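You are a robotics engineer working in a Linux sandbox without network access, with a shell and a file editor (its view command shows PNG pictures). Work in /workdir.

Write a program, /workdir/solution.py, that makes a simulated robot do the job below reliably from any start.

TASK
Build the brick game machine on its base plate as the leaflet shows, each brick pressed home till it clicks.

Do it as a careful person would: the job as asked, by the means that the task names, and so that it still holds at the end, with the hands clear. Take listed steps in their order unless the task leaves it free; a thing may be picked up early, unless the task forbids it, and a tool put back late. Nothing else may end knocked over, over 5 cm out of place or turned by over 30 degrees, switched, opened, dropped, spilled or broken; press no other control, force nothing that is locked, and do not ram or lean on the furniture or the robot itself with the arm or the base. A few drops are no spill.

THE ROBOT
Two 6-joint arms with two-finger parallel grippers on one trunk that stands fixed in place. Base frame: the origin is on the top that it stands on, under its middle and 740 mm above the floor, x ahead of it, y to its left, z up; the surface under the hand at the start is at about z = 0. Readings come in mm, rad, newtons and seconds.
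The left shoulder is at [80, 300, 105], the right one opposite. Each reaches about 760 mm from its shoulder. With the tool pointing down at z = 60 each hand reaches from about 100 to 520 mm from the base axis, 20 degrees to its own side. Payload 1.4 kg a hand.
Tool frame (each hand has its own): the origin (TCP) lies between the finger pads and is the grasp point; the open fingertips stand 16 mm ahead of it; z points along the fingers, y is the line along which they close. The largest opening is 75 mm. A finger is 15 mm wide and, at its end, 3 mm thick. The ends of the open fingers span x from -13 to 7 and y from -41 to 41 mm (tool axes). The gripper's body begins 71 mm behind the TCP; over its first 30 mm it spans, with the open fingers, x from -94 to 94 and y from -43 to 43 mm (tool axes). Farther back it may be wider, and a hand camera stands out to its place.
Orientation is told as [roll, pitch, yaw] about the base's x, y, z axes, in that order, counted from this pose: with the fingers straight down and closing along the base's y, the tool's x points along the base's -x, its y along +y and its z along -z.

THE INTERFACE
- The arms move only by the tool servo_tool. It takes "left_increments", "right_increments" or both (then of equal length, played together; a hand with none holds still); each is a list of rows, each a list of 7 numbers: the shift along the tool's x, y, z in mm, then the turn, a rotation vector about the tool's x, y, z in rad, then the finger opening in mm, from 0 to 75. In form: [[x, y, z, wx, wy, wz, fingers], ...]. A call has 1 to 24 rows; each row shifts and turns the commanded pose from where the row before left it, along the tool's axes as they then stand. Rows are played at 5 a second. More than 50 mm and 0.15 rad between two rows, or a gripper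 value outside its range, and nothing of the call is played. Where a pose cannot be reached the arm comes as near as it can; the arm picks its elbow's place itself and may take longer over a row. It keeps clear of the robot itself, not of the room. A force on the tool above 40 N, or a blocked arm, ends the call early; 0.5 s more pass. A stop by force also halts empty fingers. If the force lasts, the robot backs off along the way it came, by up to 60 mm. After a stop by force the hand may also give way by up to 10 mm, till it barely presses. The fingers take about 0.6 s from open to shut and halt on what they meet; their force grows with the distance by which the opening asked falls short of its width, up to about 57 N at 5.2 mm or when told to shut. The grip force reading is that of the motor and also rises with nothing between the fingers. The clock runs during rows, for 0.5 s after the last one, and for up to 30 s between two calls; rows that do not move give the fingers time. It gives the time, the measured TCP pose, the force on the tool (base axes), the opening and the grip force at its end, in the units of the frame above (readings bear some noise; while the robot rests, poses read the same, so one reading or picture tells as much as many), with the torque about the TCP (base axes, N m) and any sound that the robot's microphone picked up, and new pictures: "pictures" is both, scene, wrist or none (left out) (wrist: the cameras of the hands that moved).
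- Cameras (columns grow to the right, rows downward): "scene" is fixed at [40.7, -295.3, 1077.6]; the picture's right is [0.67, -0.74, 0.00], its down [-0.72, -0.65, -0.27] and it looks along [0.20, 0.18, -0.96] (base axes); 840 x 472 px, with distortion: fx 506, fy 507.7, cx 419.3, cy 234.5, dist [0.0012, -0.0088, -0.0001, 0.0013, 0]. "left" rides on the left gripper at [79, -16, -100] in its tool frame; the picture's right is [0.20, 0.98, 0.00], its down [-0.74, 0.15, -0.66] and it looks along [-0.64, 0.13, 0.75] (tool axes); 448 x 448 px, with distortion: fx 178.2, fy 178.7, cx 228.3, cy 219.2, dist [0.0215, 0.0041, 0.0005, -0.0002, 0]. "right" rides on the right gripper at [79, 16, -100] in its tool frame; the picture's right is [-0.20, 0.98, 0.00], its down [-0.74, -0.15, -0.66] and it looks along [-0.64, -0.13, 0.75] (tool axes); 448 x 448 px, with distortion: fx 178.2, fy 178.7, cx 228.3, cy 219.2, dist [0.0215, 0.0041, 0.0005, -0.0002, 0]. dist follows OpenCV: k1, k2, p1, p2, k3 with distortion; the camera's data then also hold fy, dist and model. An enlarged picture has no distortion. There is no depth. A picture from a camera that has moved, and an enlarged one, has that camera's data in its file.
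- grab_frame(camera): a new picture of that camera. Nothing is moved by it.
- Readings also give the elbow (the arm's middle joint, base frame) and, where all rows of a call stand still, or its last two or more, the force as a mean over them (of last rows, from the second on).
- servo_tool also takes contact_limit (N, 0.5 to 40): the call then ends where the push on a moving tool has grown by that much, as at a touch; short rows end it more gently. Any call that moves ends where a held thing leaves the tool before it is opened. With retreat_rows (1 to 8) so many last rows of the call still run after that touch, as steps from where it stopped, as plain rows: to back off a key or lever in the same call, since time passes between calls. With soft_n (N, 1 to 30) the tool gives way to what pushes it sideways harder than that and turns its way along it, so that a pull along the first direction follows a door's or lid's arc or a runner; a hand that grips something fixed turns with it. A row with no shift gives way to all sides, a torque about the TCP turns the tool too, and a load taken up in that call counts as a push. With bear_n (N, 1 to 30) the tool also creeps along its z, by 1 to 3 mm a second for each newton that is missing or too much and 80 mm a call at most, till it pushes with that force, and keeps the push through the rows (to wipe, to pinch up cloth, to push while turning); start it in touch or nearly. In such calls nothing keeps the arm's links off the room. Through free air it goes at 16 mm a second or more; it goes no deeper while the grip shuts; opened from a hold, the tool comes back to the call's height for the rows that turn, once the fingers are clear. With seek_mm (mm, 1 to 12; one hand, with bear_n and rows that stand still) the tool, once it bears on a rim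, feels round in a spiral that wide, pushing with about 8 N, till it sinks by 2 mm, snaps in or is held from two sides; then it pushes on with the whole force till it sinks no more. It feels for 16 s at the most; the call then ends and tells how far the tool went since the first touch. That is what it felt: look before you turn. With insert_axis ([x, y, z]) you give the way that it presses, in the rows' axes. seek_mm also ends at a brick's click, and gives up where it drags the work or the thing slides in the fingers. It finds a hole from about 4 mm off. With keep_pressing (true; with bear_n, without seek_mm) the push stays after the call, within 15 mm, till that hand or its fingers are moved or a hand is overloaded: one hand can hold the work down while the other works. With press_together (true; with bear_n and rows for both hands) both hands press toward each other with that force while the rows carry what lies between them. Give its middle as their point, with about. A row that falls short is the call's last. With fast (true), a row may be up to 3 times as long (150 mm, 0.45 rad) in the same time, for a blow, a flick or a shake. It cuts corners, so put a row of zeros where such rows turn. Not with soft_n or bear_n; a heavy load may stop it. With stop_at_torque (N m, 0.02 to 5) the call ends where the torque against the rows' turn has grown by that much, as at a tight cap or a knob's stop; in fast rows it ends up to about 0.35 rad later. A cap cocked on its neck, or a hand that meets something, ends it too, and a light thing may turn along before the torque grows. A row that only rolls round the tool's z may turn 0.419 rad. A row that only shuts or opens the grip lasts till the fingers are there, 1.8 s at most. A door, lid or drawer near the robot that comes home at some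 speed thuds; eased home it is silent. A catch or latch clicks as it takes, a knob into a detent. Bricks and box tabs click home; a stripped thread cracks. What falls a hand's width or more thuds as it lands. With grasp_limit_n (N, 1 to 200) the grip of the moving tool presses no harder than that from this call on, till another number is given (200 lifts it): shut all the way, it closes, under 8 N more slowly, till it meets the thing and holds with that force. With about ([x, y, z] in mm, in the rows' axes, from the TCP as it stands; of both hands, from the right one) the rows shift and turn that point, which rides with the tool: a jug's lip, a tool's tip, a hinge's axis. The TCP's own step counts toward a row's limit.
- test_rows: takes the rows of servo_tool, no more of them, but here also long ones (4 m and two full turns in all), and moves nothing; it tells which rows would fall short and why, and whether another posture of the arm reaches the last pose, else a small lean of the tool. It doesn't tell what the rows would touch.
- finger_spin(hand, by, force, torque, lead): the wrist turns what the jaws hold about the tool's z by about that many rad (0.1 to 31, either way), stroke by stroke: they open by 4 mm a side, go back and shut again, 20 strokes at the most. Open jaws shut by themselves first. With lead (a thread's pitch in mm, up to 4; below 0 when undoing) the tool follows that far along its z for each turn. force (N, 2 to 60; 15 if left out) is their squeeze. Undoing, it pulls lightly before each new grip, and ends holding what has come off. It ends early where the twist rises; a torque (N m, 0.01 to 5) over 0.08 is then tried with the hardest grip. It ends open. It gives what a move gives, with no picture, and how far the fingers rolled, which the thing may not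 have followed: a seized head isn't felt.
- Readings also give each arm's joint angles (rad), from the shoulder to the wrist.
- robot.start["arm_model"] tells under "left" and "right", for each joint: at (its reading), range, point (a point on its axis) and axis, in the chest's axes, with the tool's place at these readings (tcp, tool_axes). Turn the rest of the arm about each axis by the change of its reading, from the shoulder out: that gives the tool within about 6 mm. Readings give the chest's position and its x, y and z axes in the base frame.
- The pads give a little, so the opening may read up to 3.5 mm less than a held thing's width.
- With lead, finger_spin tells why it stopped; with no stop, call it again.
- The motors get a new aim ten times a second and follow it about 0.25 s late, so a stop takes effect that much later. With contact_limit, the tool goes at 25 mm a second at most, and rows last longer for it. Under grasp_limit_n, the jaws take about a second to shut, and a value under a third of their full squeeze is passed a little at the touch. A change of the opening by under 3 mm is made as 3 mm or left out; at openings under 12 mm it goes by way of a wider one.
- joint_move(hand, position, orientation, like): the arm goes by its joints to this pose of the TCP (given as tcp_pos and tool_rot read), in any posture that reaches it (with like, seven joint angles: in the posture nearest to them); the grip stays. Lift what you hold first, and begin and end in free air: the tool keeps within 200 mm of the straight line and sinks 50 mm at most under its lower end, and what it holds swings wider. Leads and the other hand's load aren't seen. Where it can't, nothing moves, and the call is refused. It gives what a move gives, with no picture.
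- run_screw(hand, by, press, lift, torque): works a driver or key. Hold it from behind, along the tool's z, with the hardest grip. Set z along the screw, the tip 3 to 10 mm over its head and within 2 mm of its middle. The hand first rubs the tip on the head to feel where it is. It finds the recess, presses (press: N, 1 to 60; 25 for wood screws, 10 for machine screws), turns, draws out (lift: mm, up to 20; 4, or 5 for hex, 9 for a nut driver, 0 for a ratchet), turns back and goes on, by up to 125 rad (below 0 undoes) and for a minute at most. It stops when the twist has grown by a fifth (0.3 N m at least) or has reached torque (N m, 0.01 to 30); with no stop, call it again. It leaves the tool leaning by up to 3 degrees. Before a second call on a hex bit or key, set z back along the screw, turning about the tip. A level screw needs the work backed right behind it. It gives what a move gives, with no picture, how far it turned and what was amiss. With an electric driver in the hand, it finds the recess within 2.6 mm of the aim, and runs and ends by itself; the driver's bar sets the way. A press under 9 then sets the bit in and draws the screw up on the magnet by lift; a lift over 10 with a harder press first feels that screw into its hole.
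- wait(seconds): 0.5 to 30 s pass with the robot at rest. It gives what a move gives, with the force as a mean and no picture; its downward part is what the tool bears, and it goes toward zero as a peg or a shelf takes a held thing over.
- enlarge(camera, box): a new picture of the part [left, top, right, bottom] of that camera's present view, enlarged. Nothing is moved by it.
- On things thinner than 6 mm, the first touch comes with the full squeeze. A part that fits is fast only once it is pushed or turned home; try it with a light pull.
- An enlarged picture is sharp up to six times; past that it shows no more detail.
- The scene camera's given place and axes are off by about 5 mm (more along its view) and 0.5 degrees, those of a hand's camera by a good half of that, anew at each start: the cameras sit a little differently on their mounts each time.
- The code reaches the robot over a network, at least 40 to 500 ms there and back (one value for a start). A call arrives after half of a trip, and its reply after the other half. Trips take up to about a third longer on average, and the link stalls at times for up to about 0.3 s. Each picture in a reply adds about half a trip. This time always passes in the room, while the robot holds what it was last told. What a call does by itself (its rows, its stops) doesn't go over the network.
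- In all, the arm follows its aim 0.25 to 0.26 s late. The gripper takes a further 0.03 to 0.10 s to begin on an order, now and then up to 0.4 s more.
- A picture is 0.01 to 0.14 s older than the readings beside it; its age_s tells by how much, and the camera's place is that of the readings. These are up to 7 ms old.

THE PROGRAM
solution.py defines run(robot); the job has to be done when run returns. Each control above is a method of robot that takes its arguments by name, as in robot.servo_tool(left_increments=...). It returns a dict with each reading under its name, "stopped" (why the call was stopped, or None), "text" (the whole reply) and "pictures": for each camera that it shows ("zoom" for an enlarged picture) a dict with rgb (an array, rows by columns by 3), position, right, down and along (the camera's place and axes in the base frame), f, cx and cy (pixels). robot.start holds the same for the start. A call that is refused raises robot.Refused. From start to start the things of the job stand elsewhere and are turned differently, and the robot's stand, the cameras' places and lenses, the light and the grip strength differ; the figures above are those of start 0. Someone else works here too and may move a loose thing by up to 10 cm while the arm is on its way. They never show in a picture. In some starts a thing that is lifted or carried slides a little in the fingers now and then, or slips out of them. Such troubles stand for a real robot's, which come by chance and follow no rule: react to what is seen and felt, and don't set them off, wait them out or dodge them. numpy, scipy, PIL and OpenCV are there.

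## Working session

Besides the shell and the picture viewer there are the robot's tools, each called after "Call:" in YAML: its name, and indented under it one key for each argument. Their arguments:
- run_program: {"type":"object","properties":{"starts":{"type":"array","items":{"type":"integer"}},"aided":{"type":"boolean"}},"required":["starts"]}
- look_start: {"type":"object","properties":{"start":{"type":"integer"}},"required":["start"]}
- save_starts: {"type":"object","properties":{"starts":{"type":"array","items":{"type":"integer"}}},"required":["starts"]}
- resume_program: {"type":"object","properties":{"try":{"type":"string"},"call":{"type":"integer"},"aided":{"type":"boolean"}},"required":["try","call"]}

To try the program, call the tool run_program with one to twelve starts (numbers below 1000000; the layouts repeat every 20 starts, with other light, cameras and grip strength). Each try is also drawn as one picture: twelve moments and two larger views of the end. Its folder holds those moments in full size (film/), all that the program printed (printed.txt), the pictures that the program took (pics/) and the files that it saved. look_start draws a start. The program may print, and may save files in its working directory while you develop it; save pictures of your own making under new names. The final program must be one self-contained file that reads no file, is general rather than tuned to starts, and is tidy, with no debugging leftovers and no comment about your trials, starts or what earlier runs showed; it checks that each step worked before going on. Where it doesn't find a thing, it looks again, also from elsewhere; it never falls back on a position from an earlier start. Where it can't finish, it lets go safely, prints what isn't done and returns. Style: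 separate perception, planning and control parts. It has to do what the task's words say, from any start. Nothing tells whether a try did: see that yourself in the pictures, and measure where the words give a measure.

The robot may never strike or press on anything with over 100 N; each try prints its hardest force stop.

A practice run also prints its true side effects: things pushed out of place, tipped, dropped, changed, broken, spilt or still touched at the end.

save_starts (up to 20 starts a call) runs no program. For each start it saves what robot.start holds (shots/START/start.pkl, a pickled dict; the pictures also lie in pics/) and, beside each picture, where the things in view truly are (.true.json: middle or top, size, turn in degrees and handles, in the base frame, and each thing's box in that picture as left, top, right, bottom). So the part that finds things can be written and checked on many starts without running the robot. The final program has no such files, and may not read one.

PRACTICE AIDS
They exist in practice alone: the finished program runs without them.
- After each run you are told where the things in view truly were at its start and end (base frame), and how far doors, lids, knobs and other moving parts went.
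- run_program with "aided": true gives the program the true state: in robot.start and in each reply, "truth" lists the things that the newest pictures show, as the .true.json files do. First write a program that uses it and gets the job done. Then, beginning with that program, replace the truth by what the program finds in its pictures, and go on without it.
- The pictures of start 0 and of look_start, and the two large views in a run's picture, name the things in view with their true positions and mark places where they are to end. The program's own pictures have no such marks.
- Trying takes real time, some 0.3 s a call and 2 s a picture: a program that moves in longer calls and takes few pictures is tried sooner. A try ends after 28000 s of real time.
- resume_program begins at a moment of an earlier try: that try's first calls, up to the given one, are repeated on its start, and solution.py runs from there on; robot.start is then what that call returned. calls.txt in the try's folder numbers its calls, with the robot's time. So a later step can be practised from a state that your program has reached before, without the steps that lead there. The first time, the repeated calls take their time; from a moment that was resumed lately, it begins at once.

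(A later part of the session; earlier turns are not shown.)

```bash
cd /workdir; cat src/50_space.py src/55_grasps.py
```

```text
# =============================================================================
# Planning: free space, routes and viewpoints
# =============================================================================

PARKED = np.array([0, -0.55, 1.55, 1.4, np.pi / 2, 0])
DRAWN_BACK = np.array([-0.25, 1.6, 1.4, np.pi / 2])
HIGHEST_PIECE = 40.0
LEAST_WIDTH = 430.0
LEAST_SLACK = 0.07
HARDEST_PRESS = 34.0
NO_LOAD = np.zeros((0, 3))
SURVEY_BOXES = [(left, 0, left + 216, 216) for left in (0, 116, 232)]


def pressing_aim(chain, q, point, force):
    """The joint aims that make a point of the tool press straight down."""
    return q - chain.jacobian(q, point)[2] * force / JOINT_STIFFNESS


def table_cells(side, near, far):
    """Places in front of the robot that lie between near and far to one side."""
    cells = np.array([(x, side * y, 10.0) for x in range(50, 560, 20) for y in np.arange(near, far, 20)]).reshape(-1, 3)
    feet = (cells[:, 0] < 125) & (np.abs(np.abs(cells[:, 1]) - 300) < 115)
    return cells[~feet & (norm(cells) > 85)]


@functools.cache
def hand_balls(opening, side):
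    """Balls (x, y, z, radius) in the tool frame that cover fingers, gripper, camera and wrist."""
    levels, backs, thicknesses = np.array(FINGER_SECTIONS)[::-1].T
    balls = []
    for z in (16, 13, 9, 4, -2, -9, -18, -29, -42, -52):
        back, thickness = np.interp(z, levels, backs), np.interp(z, levels, thicknesses)
        balls += [(x, way * (opening / 2 + y), z, (TIP - z) / 20)
                  for x in np.linspace(back, 6.5, 3 if z > 0 else 6) for y in (0, thickness) for way in (-1, 1)]
    balls += [(x, y, z, 12) for x in (-86, -58, -30, -2) for y in (-36, -12, 12, 36) for z in (-70, -95)]
    balls += [(-44, 0, z, radius) for z, radius in ((-125, 36), (-166, 46), (-205, 46))]
    balls += [(85, -16 * side, -107, 19), (55, -12 * side, -120, 12), (25, -8 * side, -130, 14)]
    return np.array(balls, float)


def link_balls(chain, q):
    """Balls that cover elbow and forearm; the forearm's tube starts beside the elbow's axis."""
    (_, shoulder, elbow, wrist, *_), axes, _ = chain.skeleton(q)
    corner = wrist - rot(-axes[1] * chain.crook) @ (wrist - elbow) * np.cos(chain.crook)
    return np.c_[[(shoulder + 2 * elbow) / 3, elbow, *np.linspace(corner, wrist, 5)], [42, 55, 48, 38, 38, 38, 50]]


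def link_block(start, end, across, radius):
    along = unit(end - start)
    return block(pose(np.c_[np.cross(across, along), across, along], start),
                 [-radius, -radius, 0], [radius, radius, norm(end - start)])


def arm_blocks(chain, q):
    """Upper arm, forearm and hand."""
    points, axes, tool = chain.skeleton(q)
    return [link_block(points[1], points[2], axes[1], 40), link_block(points[2], points[3], axes[1], 40),
            block(tool, [-100, -70, -260], [105, 70, 20])]


def stand_blocks(arms):
    """The camera pole and the arms' feet, amply."""
    blocks = [block(pose(), [-52, -52, 0], [52, 52, 45]), block(pose(), [-150, -40, 0], [35, 40, 900])]
    for arm in arms:
        foot = shift(arm.chain.base * (X + Y))
        blocks += [block(foot, [-38, -102, 0], [38, 102, 10]), block(foot, [-38, -38, 0], [38, 38, 60]),
                   block(foot, [-52, -52, 60], [56, 52, 140])]
    return blocks


def stand_gaps(chain, points):
    """How far the points lie outside of the margin that the robot keeps from its feet, shoulders and pole."""
    def beyond(*excesses):
        return np.sqrt(sum(np.maximum(excess, 0) ** 2 for excess in excesses))

    x, y, z = points.T
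    ahead, aside = np.abs(x - chain.base[0]), np.abs(np.abs(y) - abs(chain.base[1]))
    return np.min([beyond(ahead - 37, aside - 101, z - 10) - 7, beyond(ahead - 5, aside - 77, np.abs(z - 43)) - 35,
                   beyond(np.hypot(x, y) - 40, z - 30) - 17, beyond(x + 0.1 * z, np.abs(y)) - 30,
                   beyond(x, np.abs(y) - 200, z - 90) - 20], 0)


def upper_arm_gaps(shoulder, elbow, points):
    along = np.clip((points - shoulder) @ (elbow - shoulder) / norm(elbow - shoulder) ** 2, 0, 1)
    return norm(points - shoulder - np.outer(along, elbow - shoulder)) - np.interp(along, [0, 0.5], [37, 24])


def room_blocks(world):
    """Table, board, and bounds that keep the hands off the leaflet and the walls."""
    far, board = 2000, world.board
    if board is None:
        blocks = [block(pose(), [-far] * 3, [far, far, HIGHEST_PIECE])]
        foot, half_width, right, left = [480, 0, 0], far, -LEAST_WIDTH, LEAST_WIDTH
    else:
        blocks = [block(pose(), [-far] * 3, [far, far, 0]), block(pose(), [*board.low, -far], [*board.high, BOARD_HEIGHT])]
        foot, half_width = [board.high[0] + 30, (board.low[1] + board.high[1]) / 2, 0], 235
        right, left = min(board.low[1] - 140, -LEAST_WIDTH), max(board.high[1] + 140, LEAST_WIDTH)
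    leaflet = block(shift(foot) @ turn(0.25 * Y), [0, -half_width, 0], [far, half_width, far])
    return blocks + [leaflet, block(pose(), [foot[0] + 130, -far, 0], [far] * 3),
                     block(pose(), [-far, left, 0], [far] * 3), block(pose(), [-far] * 3, [far, right, far])]


class Blocks:
    """Boxes, stacked for quick measuring."""

    def __init__(self, blocks):
        frames = np.array([frame for frame, _ in blocks])
        self.axes, self.halves = frames[:, :3, :3], np.array([half for _, half in blocks])[:, None]
        self.middles = frames[:, None, :3, 3] @ self.axes

    def distances(self, points):
        beyond = np.abs(points @ self.axes - self.middles) - self.halves
        outside = np.maximum(beyond, 0)
        deepest = np.maximum(np.maximum(beyond[..., 0], beyond[..., 1]), beyond[..., 2])
        return (np.sqrt(np.einsum("bni,bni->bn", outside, outside)) + np.minimum(deepest, 0)).min(0)

    def clearance(self, frame, balls):
        return (self.distances(apply(frame, balls[:, :3])) - balls[:, 3]).min()


class Space:
    """The room that one arm has among the given things, which are widened by a margin."""

    def __init__(self, arm, arms, world, things, margin=0.0):
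        self.arm = arm
        blocks = room_blocks(world) + [each for thing in things for each in thing.blocks]
        blocks = [(frame, half + margin * (1 - np.abs(frame[2, :3]))) for frame, half in blocks]
        self.room = Blocks(blocks)
        self.other_arm = Blocks([each for other in arms if other is not arm for each in arm_blocks(other.chain, PARKED)])

    def posture(self, tool, slack=LEAST_SLACK):
        q = self.arm.calibration.solve(tool)
        return q if self.arm.chain.slack(q) >= slack else None

    def clearance(self, q, opening, load=NO_LOAD):
        return min(self.room_clearance(q, opening, load), self.own_clearance(q, opening))

    def room_clearance(self, q, opening, load=NO_LOAD):
        """The least gap between the surroundings and the arm with the points of its load."""
        balls = np.r_[hand_balls(round(opening), self.arm.side), np.c_[load, np.zeros(len(load))]]
        return min(self.room.clearance(self.arm.calibration.tool(q), balls),
                   self.room.clearance(pose(), link_balls(self.arm.chain, q)))

    def own_clearance(self, q, opening):
        """Roughly how much hand and forearm have to spare before the robot stops them short of itself."""
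        chain, hand = self.arm.chain, hand_balls(round(opening), self.arm.side)
        (_, shoulder, elbow, *_), _, tool = chain.skeleton(q)
        points, radii = np.split(np.r_[np.c_[apply(tool, hand[:, :3]), hand[:, 3]], link_balls(chain, q)[2:]], [3], 1)
        gaps = np.minimum(stand_gaps(chain, points), self.other_arm.distances(points)) - radii[:, 0]
        return min(gaps.min(), (upper_arm_gaps(shoulder, elbow, points[:len(hand)]) - hand[:, 3]).min())

    def route(self, start, goal, opening, load=NO_LOAD):
        """Postures that lead from start to goal, over things or drawn back where need be."""
        def detours(q):
            lifted = [q + lift * np.array([0, -1, 0.3, 0, 0, 0]) for lift in (0.12, 0.3)]
            drawn_back = np.r_[q[0], DRAWN_BACK, q[5]]
            return [[], lifted[:1], lifted[1:], [drawn_back], [lifted[0], drawn_back]]

        def travel(path):
            return np.r_[0, np.cumsum(norm(np.diff(path, axis=0) * [350, 350, 300, 220, 170, 100]))]

        def shortfall(path):
            marks = travel(path)
            for gone in np.arange(8, marks[-1], 16):
                q = np.array([np.interp(gone, marks, column) for column in path.T])
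                wanted = min(22, first + 0.15 * gone, last + 0.15 * (marks[-1] - gone)) - 2
                yield wanted - self.clearance(q, opening, load)

        first, last = (self.clearance(q, opening, load) for q in (start, goal))
        paths = [np.array([start, *out, *back[::-1], goal]) for out in detours(start) for back in detours(goal)]
        for path in sorted(paths, key=lambda path: travel(path)[-1]):
            if all(missing <= 0 for missing in shortfall(path)):
                return list(path[1:])
        return list(min(paths, key=lambda path: sum(max(missing, 0) for missing in shortfall(path)))[1:])

    def viewpoints(self, centre, distance, asides=(0, 0.55, -0.55)):
        """Postures that show a point in the free half of the hand's picture, the steepest view first."""
        mount = self.arm.calibration.mount
        bearing = np.arctan2(*(centre - self.arm.chain.base)[1::-1])
        tools = [tool_pose(ORIGIN, bearing, lean, sway) @ turn(Z * roll) for lean in np.arange(-1.0, 0.45, 0.2)
                 for sway in np.arange(-0.6, 0.65, 0.2) for roll in np.arange(-2.4, 2.5, 0.6)]
        for aside in asides:
            sight = mount[:3, :3] @ unit(np.array([aside, -0.52, 1]))
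            for tool in sorted(tools, key=lambda tool: tool[2, :3] @ sight):
                tool[:3, 3] = centre - tool[:3, :3] @ (mount[:3, 3] + distance * sight)
                q = self.posture(tool) if tool[2, :3] @ sight < -0.5 else None
                if q is not None and q[1] > -0.7 and q[2] < 2.5 and self.clearance(q, FULL_OPENING) > 20:
                    yield q

    def cover(self, cells, variant=0):
        """Few postures, each with a box of the hand's picture, that together show the cells from above."""
        arm, lens, random = self.arm, Picture(self.arm.lens, pose()), np.random.default_rng(variant)
        room = Solid(box([-58, -58, 0], [58, 58, 140])).moved(shift(arm.chain.base * (X + Y)))
        fingers = [solid.moved(inverse(arm.calibration.mount)) for solid in finger_solids(FULL_OPENING, 2)]
        shots = []
        for q in random.uniform([-1.3, -0.7, 1.0, 1.2, 0.8, -1.9], [1.7, 0.4, 2.1, 1.45, 2.35, 1.9], (1800, 6)):
            if arm.chain.forward(q)[2, 3] < 110 or self.clearance(q, FULL_OPENING) < 20:
                continue
            camera = arm.calibration.tool(q) @ arm.calibration.mount
            seen, eye = apply(inverse(camera), cells), camera[:3, 3]
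            good = (norm(seen) < 450) & (eye[2] > 0.72 * norm(seen)) & ~room.blocks(cells, eye, 0)
            for finger in fingers:
                good &= ~finger.blocks(seen, ORIGIN, 12)
            pixels, margin = lens.project(seen), 36 * lens.f / np.maximum(seen[:, 2:], 1)
            shots += [(q, area, good & ((pixels - margin > area[:2]) & (pixels + margin < area[2:])).all(1))
                      for area in SURVEY_BOXES]
        shown, chosen = np.array([shot[2] for shot in shots]), []
        while shown.sum(1).max() > 1:
            best = shown.sum(1).argmax()
            chosen.append(shots[best][:2])
            shown = shown[:, ~shown[best]]
        return sorted(chosen, key=lambda shot: (shot[0][5] > 0, shot[0][0] * np.sign(shot[0][5])))

    def diverse_viewpoints(self, centre, count, distances):
        """Views of a point from postures that differ as much as they can, the steepest view first."""
        options = []
        for distance in distances:
            if len(options) < 5 * count:
                options += itertools.islice(self.viewpoints(centre, distance, (-0.2, 0.2)), 50 * count)
        options, chosen = np.array(options), options[:1]
        while len(chosen) < min(count, len(options)):
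            chosen.append(options[norm((options[:, None] - chosen) * [2, 2, 2, 2, 2, 1]).min(1).argmax()])
        return chosen

    def release_pose(self, held, opening, spots):
        """The tool's pose that lays the held piece on the first spot it can, tipped as little as need be."""
        for spot, tip in itertools.product(spots, sorted(np.arange(-0.4, 0.41, 0.1), key=abs)):
            tool = spot @ inverse(held.frame) @ shift(held.centre) @ turn(tip * Y) @ shift(-held.centre)
            tool[2, 3] += apply(spot, held.shape.extremes)[:, 2].min() - apply(tool, held.extremes)[:, 2].min()
            q = self.posture(tool, 0.05)
            if q is not None and self.posture(shift(30 * Z) @ tool, 0.05) is not None and self.clearance(q, opening) > -2:
                return tool
        return None

    def fingertip_pose(self, point, along):
        """The tool's pose to press down on a point of a row of studs with the shut fingers, or None."""
        options = []
        for yaw, pitch, roll in itertools.product(np.arange(4) * np.pi / 2, np.arange(-0.8, 0.65, 0.2), (0, -0.4, 0.4)):
            tool = tool_pose(ORIGIN, along + yaw, pitch, roll)
            tip = np.array([np.clip(-30 * pitch, FINGER_SECTIONS[0][1], 6.5), 0, TIP])
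            tool[:3, 3] = point - apply(tool, tip)
            q, above = self.posture(tool), self.posture(shift(20 * Z) @ tool)
            if q is None or above is None or self.arm.chain.slack(pressing_aim(self.arm.chain, q, tip, HARDEST_PRESS)) < 0.03:
                continue
            if self.clearance(self.arm.calibration.solve(shift(4 * Z) @ tool), 0) > 2:
                options.append((norm(self.arm.chain.jacobian(q, tip)[2, 3:]) + 60 * (yaw % np.pi > 1) + 50 * abs(pitch), tool))
        return min(options, key=lambda option: option[0], default=(0, None))[1]


# =============================================================================
# Planning: grasps, and the way of each piece from the table to its place
# =============================================================================

STANDOFF = 42.0
SET_DOWN_COST = 6.0
EASY_COST = 13.0


@dataclass(eq=False)
class Grasp:
    tool: np.ndarray  # in the piece's frame
    width: float
    facing: int       # the side of the piece that the camera is on
    pitch: float      # lean of the tool about the line along which the fingers close
    on_studs: bool = False
    skew: tuple = (0, 0, 0)  # the turn that the closing fingers will give the piece

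    @property
    def across(self):
        """The piece's axis between the faces that are gripped."""
        return rot(self.skew).T @ self.tool[:3, 1]

    @property
    def opening(self):
        """For the approach. A grasp of the studs begins with the fingertips on the piece's top."""
        return self.width + 4 if self.on_studs else min(FULL_OPENING, self.width + 14 + 22 * norm(self.skew))

    @property
    def release(self):
        return self.width + (2.5 if self.on_studs else 6)


def facings(kind):
    """Index, yaw and gripped width for each side that a piece can be taken from."""
    count = 16 if kind.form == "round" else 4
    for index in range(count):
        if index % 2 or kind.form != "slope":
            yield index, 2 * np.pi * index / count, 2 * kind.half[1 - index % 2]


def tip_corners(tool):
    return apply(tool, [(x, 0, TIP) for x in (FINGER_SECTIONS[0][1], 6.5)])


def engaged_studs(part):
    """The studs that the part is pressed onto, in its own frame."""
    studs = apply(inverse(part.frame), np.concatenate([apply(other.frame, other.kind.studs) for other in LEAFLET]))
    return studs[(np.abs(studs) < [*part.kind.half, 1]).all(1)]


@functools.cache
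def building_grasps(part):
    """Grasps from above whose pads lie over the middle of the studs that take the part."""
    kind, middle = part.kind, engaged_studs(part).mean(0)
    loads = [middle, -middle] if norm(middle) > 1 else [middle]
    grasps = []
    for (facing, yaw, width), pitch, load in itertools.product(facings(kind), np.arange(-0.75, 0.5, 0.15), loads):
        holds = [(width, 5, 8.5, False) if kind.height == BRICK_HEIGHT else (width, 2, 1.5, False)]
        if len(kind.studs) == 2 and facing % 2 and abs(pitch) < 0.35:
            holds.append((PITCH + 2 * STUD_RADIUS, 1.5, kind.height + 0.6, True))
        for gripped, pad, lowest, on_studs in holds:
            tool = tool_pose(load, yaw, pitch)
            tool = tool @ shift([-0.5, -load @ tool[:3, 1], pad - TIP])
            tool[2, 3] += lowest - tip_corners(tool)[:, 2].min()
            grasps.append(Grasp(tool, gripped, facing, pitch, on_studs))
    return grasps


@functools.cache
def moving_grasps(kind):
    """Grasps from all around, with the fingertips short of the faces that the piece may lie on."""
    inner = Solid(box([*-kind.half, 0], [*kind.half, kind.height])).planes
    inner[:, 3] += np.where(np.abs(inner[:, 2]) > 0.5, 1.0 if kind.height == PLATE_HEIGHT else 6.0, 4.0)
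    grasps = []
    for (facing, yaw, width), pitch in itertools.product(facings(kind), np.radians(np.arange(-180, 180, 10))):
        tool = tool_pose(kind.centre, yaw, pitch) @ shift([-0.5, 0, 4 - TIP])
        ahead = inner[inner[:, :3] @ tool[:3, 2] > 0.3]
        excess = (tip_corners(tool) @ ahead[:, :3].T + ahead[:, 3]) / (ahead[:, :3] @ tool[:3, 2])
        grasps.append(Grasp(tool @ shift(-Z * max(0, excess.max())), width, facing, pitch))
    return grasps


def skewed(grasps, piece):
    """For a piece in a tight place: the narrow grasps, turned a little about the vertical."""
    middle = shift(piece.kind.centre)
    return [replace(grasp, tool=middle @ turn(skew) @ inverse(middle) @ grasp.tool, skew=skew)
            for grasp in grasps if grasp.width < 40 for skew in np.outer([-0.35, -0.18, 0.18, 0.35], piece.frame[2, :3])]


def away_from_neighbours(part, others):
    """The level way, in the model's axes, that leads from the part away from those beside it."""
    def blocked(way):
        points = apply(part.frame, part.kind.studs * (X + Y) + PLATE_HEIGHT / 4 * Z) + way * PITCH * 0.6
        return any((other.kind.solid.distance(apply(inverse(other.frame), points)) < 0).any() for other in others)

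    return sum((-way for way in (X, Y, -X, -Y) if blocked(way)), ORIGIN)


def filled(parts, point):
    return any(part.kind.solid.distance(apply(inverse(part.frame), point)) < 0.5 for part in parts)


def juts_out(part):
    """Whether there is air below the studs that take the part, so that a hard push would pry its bearer off."""
    foot = apply(part.frame, engaged_studs(part)[0])
    return not all(filled(LEAFLET, foot - depth * Z) for depth in np.arange(1, foot[2], PLATE_HEIGHT))


def rising_forces(part):
    """A light touch, then small steps from where the part's studs may go in up to what they can need."""
    count = len(engaged_studs(part))
    most = min(7 + 5 * count, 6 + 3.5 * count if juts_out(part) else HARDEST_PRESS)
    return [3.5, *np.arange(max(2 * count + 1, 5), most - 0.5, 1 + count / 2), most]


@dataclass(eq=False)
class PressingSpot:
    part: Part
    top: np.ndarray  # in the model's frame
    forces: np.ndarray


def pressing_spots(parts):
    """Where fingertips can press the parts home, the newest first and each one's middle before its ends."""
    for part in parts[:0:-1]:
        studs = engaged_studs(part)
        if juts_out(part):
            groups, forces = studs[:, None], np.arange(3, 10, 1.5)
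        else:
            groups = [studs] + [studs[studs[:, 0] * way > 0] for way in (-1, 1)]
            forces = np.arange(4, min(14 + 3.5 * len(studs), HARDEST_PRESS + 1), 5)
        for group in groups:
            top = apply(part.frame, np.clip(group.mean(0), part.kind.studs.min(0), part.kind.studs.max(0)) + STUD_HEIGHT * Z)
            if not filled(parts, top):
                yield PressingSpot(part, top, forces)


def free_places(arms, world, without=None):
    """Level places with room around them: one that both arms reach, and one before each arm."""
    things = [thing for thing in world.things if thing is not without]
    places = np.concatenate([table_cells(side, 0, 380) for side in HANDS.values()])
    places[:, 2] = world.board.height(places)
    places = places[(np.abs(world.board.inside(places)) > 52) & (places[:, 0] < world.board.high[0])]
    room = Blocks([each for thing in things for each in thing.blocks] + stand_blocks(arms)).distances(places)
    merit = np.minimum(room, 85) + 0.4 * np.minimum(norm(places - world.model.frame[:3, 3]), 190) - 1000 * (room < 45)
    strain = [0.3 * np.maximum(np.abs(norm(places - arm.chain.base) - 340) - 60, 0) for arm in arms]
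    return places[sorted({(merit - each).argmax() for each in (np.max(strain, 0), *strain)})]


def spots_at(places, rests):
    return [shift(place + rest.height * Z) @ turn(Z * angle) @ rest.frame
            for rest in rests for place in places for angle in np.arange(12) * np.pi / 6]


def spots_as_held(arms, world, arm):
    """Where the piece in this arm's hand could be laid, the least change of posture first."""
    def change(spot):
        q = arm.calibration.solve(spot @ inverse(arm.held.frame))
        return np.inf if q is None else norm(q - arm.q) + 3 * (1 - spot[2, 2])

    return sorted(spots_at(free_places(arms, world), arm.held.shape.all_rests), key=change)


@dataclass
class Move:
    """Take a piece, then build it in or, if a spot is given, set it down there."""
    cost: float
    piece: Thing
    arm: object
    grasp: Grasp
    spot: np.ndarray = None


def cheapest_first(moves):
    return sorted((move for move in moves if move.cost < np.inf), key=lambda move: move.cost)


def least_cost(moves):
    return min((move.cost for move in moves), default=np.inf)


class Planner:
    """Plans for one part of the leaflet in the world as it now stands. Moves like those tried before cost more."""

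    def __init__(self, arms, world, part, tried=()):
        self.arms, self.world, self.part, self.kind, self.tried = arms, world, part, part.kind, tried
        self.exact = {arm: Space(arm, arms, world, world.things) for arm in arms}
        self.open_side = away_from_neighbours(part, world.model.shape.parts)
        self.building_cost = functools.cache(self._building_cost)

    def seat(self, arm, tool_in_piece, release, lenient=False):
        """Cost and pose of the best of the equal ways to seat a piece that is held like this."""
        slack = LEAST_SLACK - 0.03 * lenient
        space, load = self.exact[arm], engaged_studs(self.part).mean(0)
        best = np.inf, None
        for target in equal_poses(self.kind, self.part.frame):
            tool = self.world.model.frame @ target @ tool_in_piece
            point = apply(inverse(target @ tool_in_piece) @ self.part.frame, load)
            off_load = abs((apply(tool, point) - apply(tool, (TIP - 4) * Z)) @ np.cross(Z, tool[:3, 1]))
            q = space.posture(tool, slack)
            if off_load > 6.5 or q is None or space.posture(shift(30 * Z) @ tool, slack) is None:
                continue
            aim = pressing_aim(arm.chain, q, point, HARDEST_PRESS)
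            gap = space.clearance(q, release)
            if arm.chain.slack(aim) > slack - 0.04 and gap > -0.9 * lenient:
                cost = (norm(arm.chain.jacobian(q, point)[2, 3:]) / 60) ** 2 + 2 / (1 + gap) + off_load / 4
                to_eye = (target @ tool_in_piece)[:3, :3] @ unit(arm.calibration.mount[:3, 3] - point)
                poor_view = 30 * max(0, 0.55 - to_eye[2]) + 5 * max(0, -to_eye @ self.open_side)
                best = min(best, (cost + 0.15 / arm.chain.slack(q) + poor_view, target), key=lambda option: option[0])
        return best

    def _building_cost(self, arm, grasp):
        return self.seat(arm, grasp.tool, grasp.release)[0] + 3 * grasp.on_studs + (grasp.width > 40)

    def _handicap(self, arm, grasp, frame):
        likeness = [(0.4 + 0.6 * np.exp(-(wrap(move.grasp.pitch - grasp.pitch) / 0.3) ** 2))
                    * (1 if norm(move.piece.frame[:3, 3] - frame[:3, 3]) < 30 else 0.6)
                    for move in self.tried if move.arm is arm and move.grasp.facing == grasp.facing]
        return sum(likeness) ** 2

    def _hold_cost(self, space, frame, grasp):
        tool, opening = frame @ grasp.tool, grasp.opening
        lean, roll = 1 + tool[2, 2], abs(tool[2, 1])
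        if lean > 0.5 or roll > (0.2 if self.kind.form == "round" else 0.47):
            return np.inf
        if grasp.on_studs and (frame[2, 2] < 0.995 or not space.arm.chain.swings_steeply(frame[:3, 3])):
            return np.inf
        q, above = space.posture(tool), space.posture(shift(STANDOFF * Z) @ tool)
        if q is None or above is None or space.room_clearance(q, opening) < -3:
            return np.inf
        gap = space.room_clearance(space.arm.calibration.solve(shift(3 * Z) @ tool), opening)
        own_gap = min(space.own_clearance(q, opening), space.own_clearance(above, opening))
        if gap < 0.5 or own_gap < -5 or space.room_clearance(above, opening) < 3:
            return np.inf
        awkward = 4 * lean + roll * (30 if self.kind.height == PLATE_HEIGHT else 8) + 8 * norm(grasp.skew)
        cramped = 6 / (1 + gap) + max(0, 25 - own_gap) / 2.5 + 0.1 / space.arm.chain.slack(q)
        return awkward + cramped + self._handicap(space.arm, grasp, frame)

    def _holds(self, spaces, frame, grasps):
        """The cost of each arm and grasp that can take a piece lying at this pose."""
        costs = {(space.arm, grasp): self._hold_cost(space, frame, grasp) for space in spaces for grasp in grasps}
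        return {hold: cost for hold, cost in costs.items() if cost < np.inf}

    def _direct(self, spaces, piece):
        holds = self._holds(spaces, piece.frame, building_grasps(self.part))
        return [Move(cost + self.building_cost(*hold), piece, *hold) for hold, cost in holds.items()]

    def _by_way_of_table(self, spaces, piece):
        """The first moves of series that set the piece down once, twice or three times before it is built in."""
        def first_moves(holds, goals):
            for (arm, grasp), cost in holds.items():
                options = [(to_go + there_cost + 20 * wrap(grasp.pitch - other.pitch) ** 2, spot)
                           for to_go, spot, there in goals for (other_arm, other), there_cost in there.items()
                           if arm is other_arm and grasp.facing == other.facing and abs(wrap(grasp.pitch - other.pitch)) < 0.36]
                to_go, spot = min(options, key=lambda option: option[0], default=(np.inf, None))
                yield Move(cost + SET_DOWN_COST + to_go, piece, arm, grasp, spot)

        places, grasps = free_places(self.arms, self.world, piece), moving_grasps(self.kind)
        start = self._holds(spaces, piece.frame, grasps + skewed(grasps, piece))
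        goals = [(least_cost(self._direct(spaces, Thing(piece.shape, spot))), spot)
                 for spot in spots_at(places, piece.shape.rests[:1])]
        goals = [(cost, spot, self._holds(spaces, spot, grasps)) for cost, spot in goals if cost < np.inf]
        yield list(first_moves(start, goals))
        if start:
            stops = [(spot, self._holds(spaces, spot, grasps)) for spot in spots_at(places, piece.shape.all_rests)]
            for _ in range(2):
                goals = [(least_cost(first_moves(holds, goals)), spot, holds) for spot, holds in stops]
                yield list(first_moves(start, goals))

    def moves(self):
        """Moves with any of the pieces of the part's kind, the best first."""
        spaces = {piece: [Space(arm, self.arms, self.world, [t for t in self.world.things if t is not piece], 2.0)
                          for arm in self.arms] for piece in self.world.pieces if piece.kind is self.kind}
        direct = {piece: self._direct(spaces[piece], piece) for piece in spaces}
        yield from cheapest_first(move for moves in direct.values() for move in moves if move.cost <= EASY_COST)
        for piece in sorted(direct, key=lambda piece: least_cost(direct[piece])):
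            others = [move for move in direct[piece] if move.cost > EASY_COST]
            for detours in self._by_way_of_table(spaces[piece], piece):
                yield from cheapest_first(others + detours)
                others = []


def best_heading(arms, world):
    """The base plate's pose, of its four equal ones, in which the parts are easiest to seat."""
    def effort(frame):
        total = 0
        for count, part in enumerate(LEAFLET[1:], 1):
            planner = Planner(arms, World(world.board, Thing(model_shape(LEAFLET[:count]), frame)), part)
            grasps = [grasp for grasp in building_grasps(part) if grasp.facing < 4 and -0.7 < grasp.pitch < 0.2]
            costs = [min(planner.building_cost(arm, grasp) for grasp in grasps) for arm in arms]
            total += min(*costs, 100) + 0.3 * min(max(costs), 10)
        return total - 8 * frame[0, 1]

    return min(equal_poses(BASE_PLATE, world.model.frame), key=effort)
```

```bash
cd /workdir; cat src/15_arm_model.py src/33_world.py src/35_find.py
```

```text
# =============================================================================
# Models of the arms and grippers
# =============================================================================

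HANDS = {"left": 1, "right": -1}
MOVING_JOINTS = [0, 1, 3, 4, 5, 6]
JOINT_STIFFNESS = np.array([80, 80, 80, 10, 10, 10]) * 1e3
TOOL_DOWN = np.diag([-1.0, 1.0, -1.0])
FULL_OPENING = 75.0
TIP = 16.0
PADS = (TIP - 3) * Z
FINGER_SECTIONS = [(TIP, -5.5, 2.4), (-7.0, -23.3, 6.8), (-42.0, -58.0, 23.0), (-52.0, -95.0, 28.0)]


class Chain:
    """Kinematics of one arm: a turning base, three pitch joints, a sideways wrist joint and a roll."""

    def __init__(self, model, chest, side):
        at = np.array(model["at"])[MOVING_JOINTS]
        base, shoulder, elbow, wrist, hinge, roll = np.array(model["point"])[MOVING_JOINTS] + chest
        hinge_axis = unit(np.array(model["axis"][MOVING_JOINTS[4]]))
        crossing = hinge + hinge_axis * ((roll - hinge) @ hinge_axis)
        self.mirror = -side
        self.limits = np.array(model["range"])[MOVING_JOINTS]
        self.base = np.r_[base[:2], shoulder[2]]
        self.shoulder = norm(shoulder - self.base)
        self.upper_arm, self.forearm, self.wrist = norm(elbow - shoulder), norm(wrist - elbow), norm(crossing - wrist)
        self.crook = np.arccos((wrist - elbow)[2] / self.forearm) - at[1] - at[2]
        self.tool = np.array(model["tool_axes"]) @ (np.array(model["tcp"]) + chest - crossing)

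    def skeleton(self, q):
        """A point on each joint's axis, the axes, and the tool's pose."""
        facing = rot(Z * self.mirror * q[0])
        ahead, across = facing[:, 0], facing[:, 1]
        points = [self.base, self.base + ahead * self.shoulder]
        for length, angle in ((self.upper_arm, q[1]), (self.forearm, q[1] + q[2] + self.crook),
                              (self.wrist, q[1] + q[2] + q[3])):
            points.append(points[-1] + length * (ahead * np.sin(angle) + Z * np.cos(angle)))
        wrist = facing @ rot(Y * (q[1] + q[2] + q[3]))
        tool = wrist @ rot(X * self.mirror * (q[4] - np.pi / 2)) @ rot(Z * self.mirror * q[5])
        axes = [Z * self.mirror, across, across, across, wrist[:, 0] * self.mirror, tool[:, 2] * self.mirror]
        return np.array(points + points[-1:]), np.array(axes), pose(tool, points[-1] + tool @ self.tool)

    def forward(self, q):
        return self.skeleton(q)[2]

    def jacobian(self, q, point=ORIGIN):
        """How a point of the tool frame moves and turns with the joints, in base axes."""
        points, axes, tool = self.skeleton(q)
        return np.c_[np.cross(axes, apply(tool, point) - points), axes].T

    def solve(self, tool):
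        """Joint angles for a tool pose with the elbow up, or None if it is too far or too near."""
        x, y, z = apply(tool, -self.tool) - self.base
        bearing = np.arctan2(y, x)
        local = rot(-Z * bearing) @ tool[:3, :3]
        sideways = np.arcsin(np.clip(-local[1, 2], -1, 1))
        pitch = np.arctan2(local[0, 2], local[2, 2]) % (2 * np.pi)
        roll = heading(rot(-X * sideways) @ rot(-Y * pitch) @ local)
        out = np.hypot(x, y) - self.shoulder - self.wrist * np.sin(pitch)
        up = z - self.wrist * np.cos(pitch)
        cosine = (out ** 2 + up ** 2 - self.upper_arm ** 2 - self.forearm ** 2) / (2 * self.upper_arm * self.forearm)
        if abs(cosine) > 1:
            return None
        bend = np.arccos(cosine)
        lean = np.arctan2(out, up) - np.arctan2(self.forearm * np.sin(bend), self.upper_arm + self.forearm * cosine)
        elbow = bend - self.crook
        return np.array([self.mirror * bearing, lean, elbow, pitch - lean - elbow,
                         np.pi / 2 + self.mirror * sideways, self.mirror * roll])

    def swings_steeply(self, point):
        """Whether the shoulder moves a point mainly up and down, which it does not close to the arm's foot."""
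        return norm((point - self.base)[:2]) > 185

    def slack(self, q):
        """Angle left to the nearest joint limit; a nearly straight elbow counts as one."""
        if q is None:
            return -1.0
        return min((q - self.limits[:, 0]).min(), (self.limits[:, 1] - q).min(), q[2] + self.crook - 0.3)


def tool_pose(position, yaw=0.0, pitch=0.0, roll=0.0):
    return pose(rot(Z * yaw) @ rot(Y * pitch) @ rot(X * roll) @ TOOL_DOWN, position)


def finger_solids(opening, sections=3):
    """Both fingers in the tool frame, section by section from the tips."""
    return [Solid([(x, side * (opening / 2 + y), z) for z, back, thickness in FINGER_SECTIONS[k:k + 2]
                   for x in (back, 6.5) for y in (0, thickness)])
            for k in range(sections) for side in (-1, 1)]


class Calibration:
    """Where tool and hand camera truly are, given the motors' angles and the way each last pushed."""

    GEAR_PLAY = np.array([2.4, 0.8, 0.6, 2.0, 1.7, 1.2]) * 1e-3
    SAG_PER_MM = np.array([0, 8, 10, 0, 0, 0]) * 1e-3 / 300
    USUAL_ERROR = np.array([4.5, 5.0, 3.0, 0.025, 0.04, 0.045])
    HAND_CENTRE = np.array([-44.0, 0, -130.0])

    def __init__(self, chain, mount):
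        self.chain = chain
        middle = chain.solve(tool_pose(chain.base + [290, 0, -25]))
        self._usual_offsets = np.linalg.solve(chain.jacobian(middle), np.diag(self.USUAL_ERROR))
        self.set_mount(mount)

    def set_mount(self, mount):
        self._measured_mount = mount
        self.adjust(np.zeros(9))

    def adjust(self, values):
        """Takes the tool's error amid the workspace, then a turn of the camera about the fingertips, in usual sizes."""
        self.offsets = self._usual_offsets @ values[:6]
        self.mount = shift(TIP * Z) @ turn(values[6:] * 0.004) @ shift(-TIP * Z) @ self._measured_mount

    def deviation(self, q):
        return self.offsets - self.SAG_PER_MM * self.chain.jacobian(q, self.HAND_CENTRE)[2]

    def tool(self, q, push=0.0):
        return self.chain.forward(q + self.deviation(q) - self.GEAR_PLAY * push)

    def solve(self, tool):
        q = self.chain.solve(tool)
        return None if q is None else q - self.deviation(q)


# =============================================================================
# What is known of the table
# =============================================================================

def block(frame, low, high):
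    """A box as its middle's pose and its half sizes."""
    low, high = np.array(low, float), np.array(high, float)
    return frame @ shift((low + high) / 2), (high - low) / 2


def solids(blocks):
    return [Solid(box(-half, half)).moved(frame) for frame, half in blocks]


@dataclass
class Rest:
    """A way to lie on a level top."""
    frame: np.ndarray  # with the thing's centre at the origin
    height: float      # of the centre
    headings: list     # turns about the vertical in which it looks different
    rarity: float


class Shape:
    """Joined parts: a single piece, or the model as far as it is built."""

    def __init__(self, parts):
        self.parts, self.kind = parts, parts[0].kind
        self.outline = Outline.of_parts(parts)
        self.extremes = np.concatenate([apply(part.frame, part.kind.extremes) for part in parts])
        self.extremes = self.extremes[ConvexHull(self.extremes).vertices]
        self.centre = (self.extremes.min(0) + self.extremes.max(0)) / 2
        self.screens = [Solid(part.kind.extremes).moved(part.frame) for part in parts[-8:]]
        self.blocks, self.lumps = [], []
        stud = np.r_[ring(10) * STUD_RADIUS, ring(10) * STUD_RADIUS + STUD_HEIGHT * Z]
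        for part in parts:
            corners, studs, radius = part.kind.solid.corners, part.kind.studs, STUD_RADIUS * (X + Y)
            self.blocks += [block(part.frame, corners.min(0), corners.max(0)),
                            block(part.frame, studs.min(0) - radius, studs.max(0) + radius + STUD_HEIGHT * Z)]
            self.lumps += [apply(part.frame, lump) for lump in (corners, *(studs[:, None] + stud))]
        self.rests = [self._rest(ORIGIN, self.kind.symmetry if len(parts) == 1 else 1, 0)]
        if self.kind not in (BASE_PLATE, RED_ROUND):
            self.rests.append(self._rest(np.pi * X, self.kind.symmetry, 0.12))
        self.all_rests = list(self.rests)
        if self.kind.height == BRICK_HEIGHT:
            sides = [self._rest(np.pi / 2 * side, 1, 0.04) for side in (X, Y, -X, -Y, 1.5 * X)]
            self.rests += sides[:{1: 5, 2: 2}.get(self.kind.symmetry, 1)]
            self.all_rests += sides[:4]

    def plus(self, part):
        return model_shape(tuple(each for each in LEAFLET if each in self.parts or each is part))

    def minus(self, parts):
        return model_shape(tuple(each for each in self.parts if each not in parts))

    def uncovered(self):
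        """The parts on the base plate of which a stud shows."""
        return [part for part in self.parts[1:]
                if norm(apply(part.frame, part.kind.studs)[:, None] - self.outline.studs).min() < 1]

    def _rest(self, tipping, symmetry, rarity):
        frame = turn(tipping) @ shift(-self.centre)
        headings = np.linspace(0, 2 * np.pi / symmetry, {1: 28, 2: 14, 4: 12}.get(symmetry, 1), endpoint=False)
        return Rest(frame, -apply(frame, self.extremes)[:, 2].min(), headings, rarity)


@functools.cache
def piece_shape(kind):
    return Shape((Part(kind, pose()),))


def lookalikes(kind):
    """The shapes of all pieces that have this kind's colour."""
    return [piece_shape(other) for other in KIT if other.colour == kind.colour]


@functools.cache
def model_shape(parts):
    return Shape(parts)


@dataclass(eq=False)
class Thing:
    shape: Shape
    frame: np.ndarray
    score: float = 0.0
    seen_closely: bool = False

    @property
    def kind(self):
        return self.shape.kind

    @property
    def centre(self):
        return apply(self.frame, self.shape.centre)

    @property
    def extremes(self):
        return apply(self.frame, self.shape.extremes)

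    @property
    def footprint(self):
        return cv2.convexHull(np.float32(self.extremes[:, :2]))

    @property
    def blocks(self):
        return [(self.frame @ frame, half) for frame, half in self.shape.blocks]

    def coincides(self, other, reach):
        """Whether the two are likely one and the same, or cannot both be there."""
        overlap, _ = cv2.intersectConvexConvex(self.footprint, other.footprint)
        if overlap > 0.4 * min(cv2.contourArea(self.footprint), cv2.contourArea(other.footprint)):
            return True
        return self.kind.look == other.kind.look and norm((self.centre - other.centre)[:2]) < reach


@dataclass
class Board:
    """The board that the work lies on; its sides run along the table's."""
    low: np.ndarray
    high: np.ndarray

    def inside(self, points):
        """How far within its edges the points lie."""
        return np.minimum(points[..., :2] - self.low, self.high - points[..., :2]).min(-1)

    def height(self, points):
        return BOARD_HEIGHT * (self.inside(points) > 0)

    def before_leaflet(self, point):
        """Below 0 for a point where the leaflet stands."""
        return max(self.high[0] + 25 - point[0], abs(point[1] - (self.low[1] + self.high[1]) / 2) - 330)

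    def supports(self, point):
        """Height and lean of what may bear a piece near this point: board, table or the board's edge."""
        depths = np.r_[point[:2] - self.low, self.high - point[:2]]
        options = [(BOARD_HEIGHT, ORIGIN)] * int(depths.min() > -15) + [(0.0, ORIGIN)] * int(depths.min() < 10)
        for depth, axis in zip(depths, (-Y, X, Y, -X)):
            if depth < 15 and depths.min() > -45:
                options += [(0.6 * BOARD_HEIGHT, axis * angle) for angle in (0.2, 0.38)]
        return options


@dataclass
class World:
    board: Board = None
    model: Thing = None
    pieces: list = field(default_factory=list)

    @property
    def things(self):
        return self.pieces + [self.model] * (self.model is not None)

    def renew(self, pieces):
        """Newly seen pieces take the place of those known there."""
        self.pieces = [old for old in self.pieces if not any(new.coincides(old, 35) for new in pieces)] + pieces

    def settle(self):
        """Raises pieces that seem sunk into table or board, as a picture shows distance poorly."""
        for piece in self.pieces:
            points = piece.extremes
            depth = (BOARD_HEIGHT * (self.board.inside(points) > 6) - points[:, 2]).max()
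            piece.frame = shift(max(depth, 0) * Z) @ piece.frame


# =============================================================================
# Perception: finding the board and the things on the table
# =============================================================================

def chroma(picture):
    """Logarithms of brightness, of red over green and of blue over green."""
    red, green, blue = np.log(picture.smooth + 8).transpose(2, 0, 1)
    return green, red - green, blue - green


def morph(mask, operation, width):
    if width > 25:
        small = cv2.resize(np.float32(mask), None, fx=0.5, fy=0.5, interpolation=cv2.INTER_AREA) > 0.4
        return cv2.resize(np.float32(morph(small, operation, width / 2)), mask.shape[::-1]) > 0.5
    disc = cv2.getStructuringElement(cv2.MORPH_ELLIPSE, (max(3, int(width) | 1),) * 2)
    return cv2.morphologyEx(mask.astype(np.uint8), operation, disc) > 0


def colour_masks(picture, hidden, scale):
    """Where each colour shows. Neutral pieces stand out from table and board by their shade or their studs."""
    light, red, blue = chroma(picture)
    tint = red + 0.52 * blue - 0.045
    tint -= np.median(np.append(tint[np.abs(tint) < 0.14], 0))
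    yellow = (blue < -0.62) & (red < 0.75)
    rosy = (tint > 0.13) & ~morph(yellow, cv2.MORPH_DILATE, 2 * scale)
    purple = morph(morph(rosy & (blue > 0.45 * red), cv2.MORPH_OPEN, 3), cv2.MORPH_DILATE, 30 * scale)
    purple &= rosy & ((red < 0.75) | (blue > 0.45 * red))
    masks = {"purple": purple, "red": rosy & ~purple, "teal": (tint < -0.13) & (red < 0.05), "yellow": yellow}
    masks = {colour: morph(morph(mask, cv2.MORPH_OPEN, 3), cv2.MORPH_CLOSE, 6 * scale) for colour, mask in masks.items()}
    vivid = np.any(list(masks.values()), 0)
    rough = cv2.morphologyEx(light, cv2.MORPH_GRADIENT, np.ones((max(3, int(2 * scale)),) * 2)) > 0.16
    bright = light > np.percentile(light, 50)
    dimness = np.median(light[bright]) - light
    cool = red - blue < np.percentile((red - blue)[bright], 85) - 0.22
    free = ~morph(vivid, cv2.MORPH_DILATE, 4 * scale) & ~hidden
    for colour, shade in (("black", dimness > 1.05), ("white", False), ("grey", cool & (dimness > 0.2))):
        solid = morph(morph((rough | shade) & free, cv2.MORPH_CLOSE, 12 * scale), cv2.MORPH_OPEN, 8 * scale)
        masks[colour] = morph(solid, cv2.MORPH_ERODE, 2 * scale) & ~vivid
    masks["grey"] = morph(morph(masks["grey"], cv2.MORPH_CLOSE, 20 * scale), cv2.MORPH_OPEN, 14 * scale)
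    return masks


def find_board(pictures, plate, cell=3.0):
    """The board's rectangle around the base plate, placed where the colour turns warmest across its edges."""
    corner = np.array([0.0, -900.0])
    grid = np.moveaxis(np.mgrid[0:700 / cell, 0:1800 / cell], 0, -1) * cell + corner
    grid = np.dstack([grid, np.full(grid.shape[:2], BOARD_HEIGHT)])
    votes = np.zeros(grid.shape[:2], np.float32)
    for picture in pictures:
        light, red, blue = chroma(picture)
        plain = (light > np.median(light) - 0.4) & (np.abs(red + 0.52 * blue) < 0.2) & (blue > -0.55)
        pixels = picture.project(apply(inverse(picture.frame), grid))
        weight = np.float32(picture.contains(pixels) & (sample(np.float32(plain), pixels) > 0.5))
        warmth = sample(red - blue, pixels) * weight
        votes += warmth - weight * cv2.blur(warmth, (11, 11)) / (cv2.blur(weight, (11, 11)) + 1e-6)
    shape = np.pad(np.ones(np.round(BOARD_SIZE / cell).astype(int), np.float32), 6)
    match = cv2.matchTemplate(votes, shape - cv2.blur(shape, (11, 11)), cv2.TM_CCORR)
    lows = corner + (np.indices(match.shape).reshape(2, -1).T + 5.5) * cell
    around_plate = (np.abs(lows + BOARD_SIZE / 2 - plate.centre[:2]) < BOARD_SIZE * [0.5, 0.25]).all(1)
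    low = lows[np.where(around_plate, match.ravel(), -np.inf).argmax()]
    return Board(low, low + BOARD_SIZE)


class Finder:
    """Finds things in a picture: patches of colour suggest poses, and the edges decide among them."""

    def __init__(self, picture, board, obstacles=()):
        self.picture, self.board, self.to_camera = picture, board, inverse(picture.frame)
        coarse = np.moveaxis(np.mgrid[2:picture.size[1]:4, 2:picture.size[0]:4][::-1], 0, -1)
        ground = apply(self.to_camera, picture.on_level(coarse.reshape(-1, 2), 0))
        screens = picture.screens + [solid.moved(self.to_camera) for solid in obstacles]
        shadows = [solid.blocks(ground, ORIGIN, 2) for solid in screens]
        self.screens = [solid for solid, shadow in zip(screens, shadows) if shadow.any()]
        hidden = np.any(shadows, 0) | (norm(ground) > 700)
        self.hidden = cv2.resize(np.uint8(hidden).reshape(coarse.shape[:2]), picture.size) > 0
        self.masks = colour_masks(picture, self.hidden, self.scale(picture.on_level(picture.size / 2, BOARD_HEIGHT)))

    def scale(self, point):
        return self.picture.f / np.clip(apply(self.to_camera, point)[2], 60, 600)

    def pixels(self, frame, points):
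        return self.picture.project(apply(self.to_camera @ frame, points))

    def silhouette(self, thing, margin=0):
        image = np.zeros(self.hidden.shape, np.uint8)
        for corners in thing.shape.lumps:
            cv2.fillConvexPoly(image, cv2.convexHull(np.int32(self.pixels(thing.frame, corners) * 4)), 1, shift=2)
        return morph(image, cv2.MORPH_DILATE, 2 * margin * self.scale(thing.centre)) if margin else image > 0

    def mask(self, shape):
        return np.any([self.masks[part.kind.colour] for part in shape.parts], 0) & ~self.hidden

    def find(self, shapes, about=None):
        """All things of these shapes, which share their colours; about limits the heading."""
        left, found = self.mask(shapes[0]), []
        while True:
            count, labels, stats, _ = cv2.connectedComponentsWithStats(np.uint8(morph(left, cv2.MORPH_OPEN, 5)))
            if count == 1:
                return found
            index = 1 + stats[1:, cv2.CC_STAT_AREA].argmax()
            patch = labels == index
            thing = self._identify(shapes, patch, about)
            if thing and self.silhouette(thing).sum() < 0.7 * patch.sum():
                thing = self._identify(shapes, patch & self.silhouette(thing, 5), about) or thing
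                thing.score -= 0.15 * self._cut_off(patch)
            if thing is None:
                left &= ~patch
            else:
                found.append(thing)
                left &= ~self.silhouette(thing, 2.5)

    def _cut_off(self, patch):
        return np.pad(self.hidden[1:-1, 1:-1], 1, constant_values=True)[morph(patch, cv2.MORPH_DILATE, 3)].any()

    def _guesses(self, shapes, middle, about):
        """Ways that a thing may rest with its centre at the pixel."""
        for shape in shapes:
            supports = self.board.supports(self.picture.on_level(middle, 15)) if self.board else [(BOARD_HEIGHT, ORIGIN)]
            for rest, (level, lean) in itertools.product(shape.rests, supports):
                place = shift(self.picture.on_level(middle, level + rest.height)) @ turn(lean)
                for angle in rest.headings if about is None else about + np.arange(-0.7, 0.75, 0.1):
                    yield shape, rest, level, place @ turn(Z * angle) @ rest.frame

    def _ranked(self, shapes, patch, middle, about):
        """The guesses, each slid to where it covers the patch best; the best of each sort comes first."""
        shrink = min(1.0, 28 / np.sqrt(patch.sum()))
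        left, top, width, height = cv2.boundingRect(np.uint8(patch))
        border = 30 if self._cut_off(patch) else 7
        origin = np.array([left, top]) * shrink - border
        worth = cv2.warpAffine(np.float32(np.where(patch, 1, self.hidden - 1.0)), np.c_[np.eye(2) * shrink, -origin],
                               (int(width * shrink) + 2 * border, int(height * shrink) + 2 * border))
        best = {}
        for shape, rest, level, frame in self._guesses(shapes, middle, about):
            hull = cv2.convexHull(np.float32(self.pixels(frame, shape.extremes) * shrink))[:, 0]
            size = np.ptp(hull, axis=0).astype(int)[::-1] + 2
            if (size > worth.shape).any():
                continue
            stencil = cv2.fillConvexPoly(np.zeros(size, np.float32), np.int32((hull - hull.min(0)) * 4), 1, shift=2)
            _, gain, _, at = cv2.minMaxLoc(cv2.matchTemplate(worth, stencil, cv2.TM_CCORR))
            centre = apply(frame, shape.centre)
            slid = self.picture.on_level(middle + (at + origin - hull.min(0)) / shrink, centre[2])
            sort = shape, id(rest), level, rest.headings[-1] > 4 and frame[1, 0] + frame[1, 2] > 0
            if gain > best.get(sort, (0,))[0]:
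                best[sort] = gain, shape, rest, level, shift(slid - centre) @ frame
        ranked = sorted(best.values(), key=lambda entry: -entry[0] * (1 - entry[2].rarity / 2))
        return [entry[1:] for entry in ranked[:8] if entry[0] > 0.75 * ranked[0][0]]

    def _identify(self, shapes, patch, about):
        spots = self.picture.on_level(np.argwhere(patch)[:, ::-1], 15)
        areas = apply(self.to_camera, spots)[:, 2] ** 3 / self.picture.f ** 2 / self.picture.frame[2, 3]
        place = areas @ spots / areas.sum()
        if not 110 < areas.sum() < 60000 or place[0] < 0 or self.board and self.board.before_leaflet(place) < 0:
            return None
        things = []
        for shape, rest, level, frame in self._ranked(shapes, patch, self.pixels(pose(), place), about):
            tilt = 0.05 if self.board is None else 0.12 if 0 < level < BOARD_HEIGHT else 0.012
            covariance = spread([3, 3, 2 if self.board else 12], [tilt, tilt, 0.1], shape.centre, frame[:3, :3].T)
            fit = Fitter(self.picture, shape.outline, self.screens).fit(self.to_camera @ frame, covariance, 2)
            thing = Thing(shape, self.picture.frame @ fit.frame)
            inside, around = self.silhouette(thing), self.silhouette(thing, 5)
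            overlap = (inside & patch).sum() / max(1, ((inside | patch & around) & ~self.hidden).sum())
            in_view = self.picture.contains(self.pixels(thing.frame, shape.extremes)).mean()
            in_view *= 1 - (around & self.hidden).sum() / max(1, around.sum())
            off_rest = norm((thing.frame - frame)[2] @ np.c_[np.eye(4, 3) * 0.5 / (tilt + 0.05), [*shape.centre / 5, 1 / 5]])
            if rest.rarity == 0:
                studs = 0.15 * ((fit.score if fit.rim_score is None else fit.rim_score) - 0.7)
            else:
                studs = 0 if fit.rim_score is None else 0.3 * (min(fit.rim_score, 0.6) - 0.3)
            thing.score = (overlap + fit.score) / 2 + studs - rest.rarity / 2 - 0.04 * off_rest ** 2 * bool(self.board)
            thing.notes = overlap, fit.score, fit.rim_score, in_view, level
            if overlap > 0.45 and fit.score > 0.3 and self._shade_suits(shape.kind.colour, inside, around):
                things.append((thing.score - rest.rarity / 2 - 0.1 * (1 - in_view), thing, 1 - in_view))
        _, thing, unseen = max(things, key=lambda entry: entry[0], default=(0, None, 0))
        if thing:
            thing.score -= unseen * (0.3 if thing.kind is BASE_PLATE else 0.7)
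        return thing

    def _shade_suits(self, colour, inside, around):
        light = self.picture.smooth[..., 1]
        return colour != "white" or np.percentile(light[inside], 75) > 0.75 * np.median(light[around & ~inside])
```

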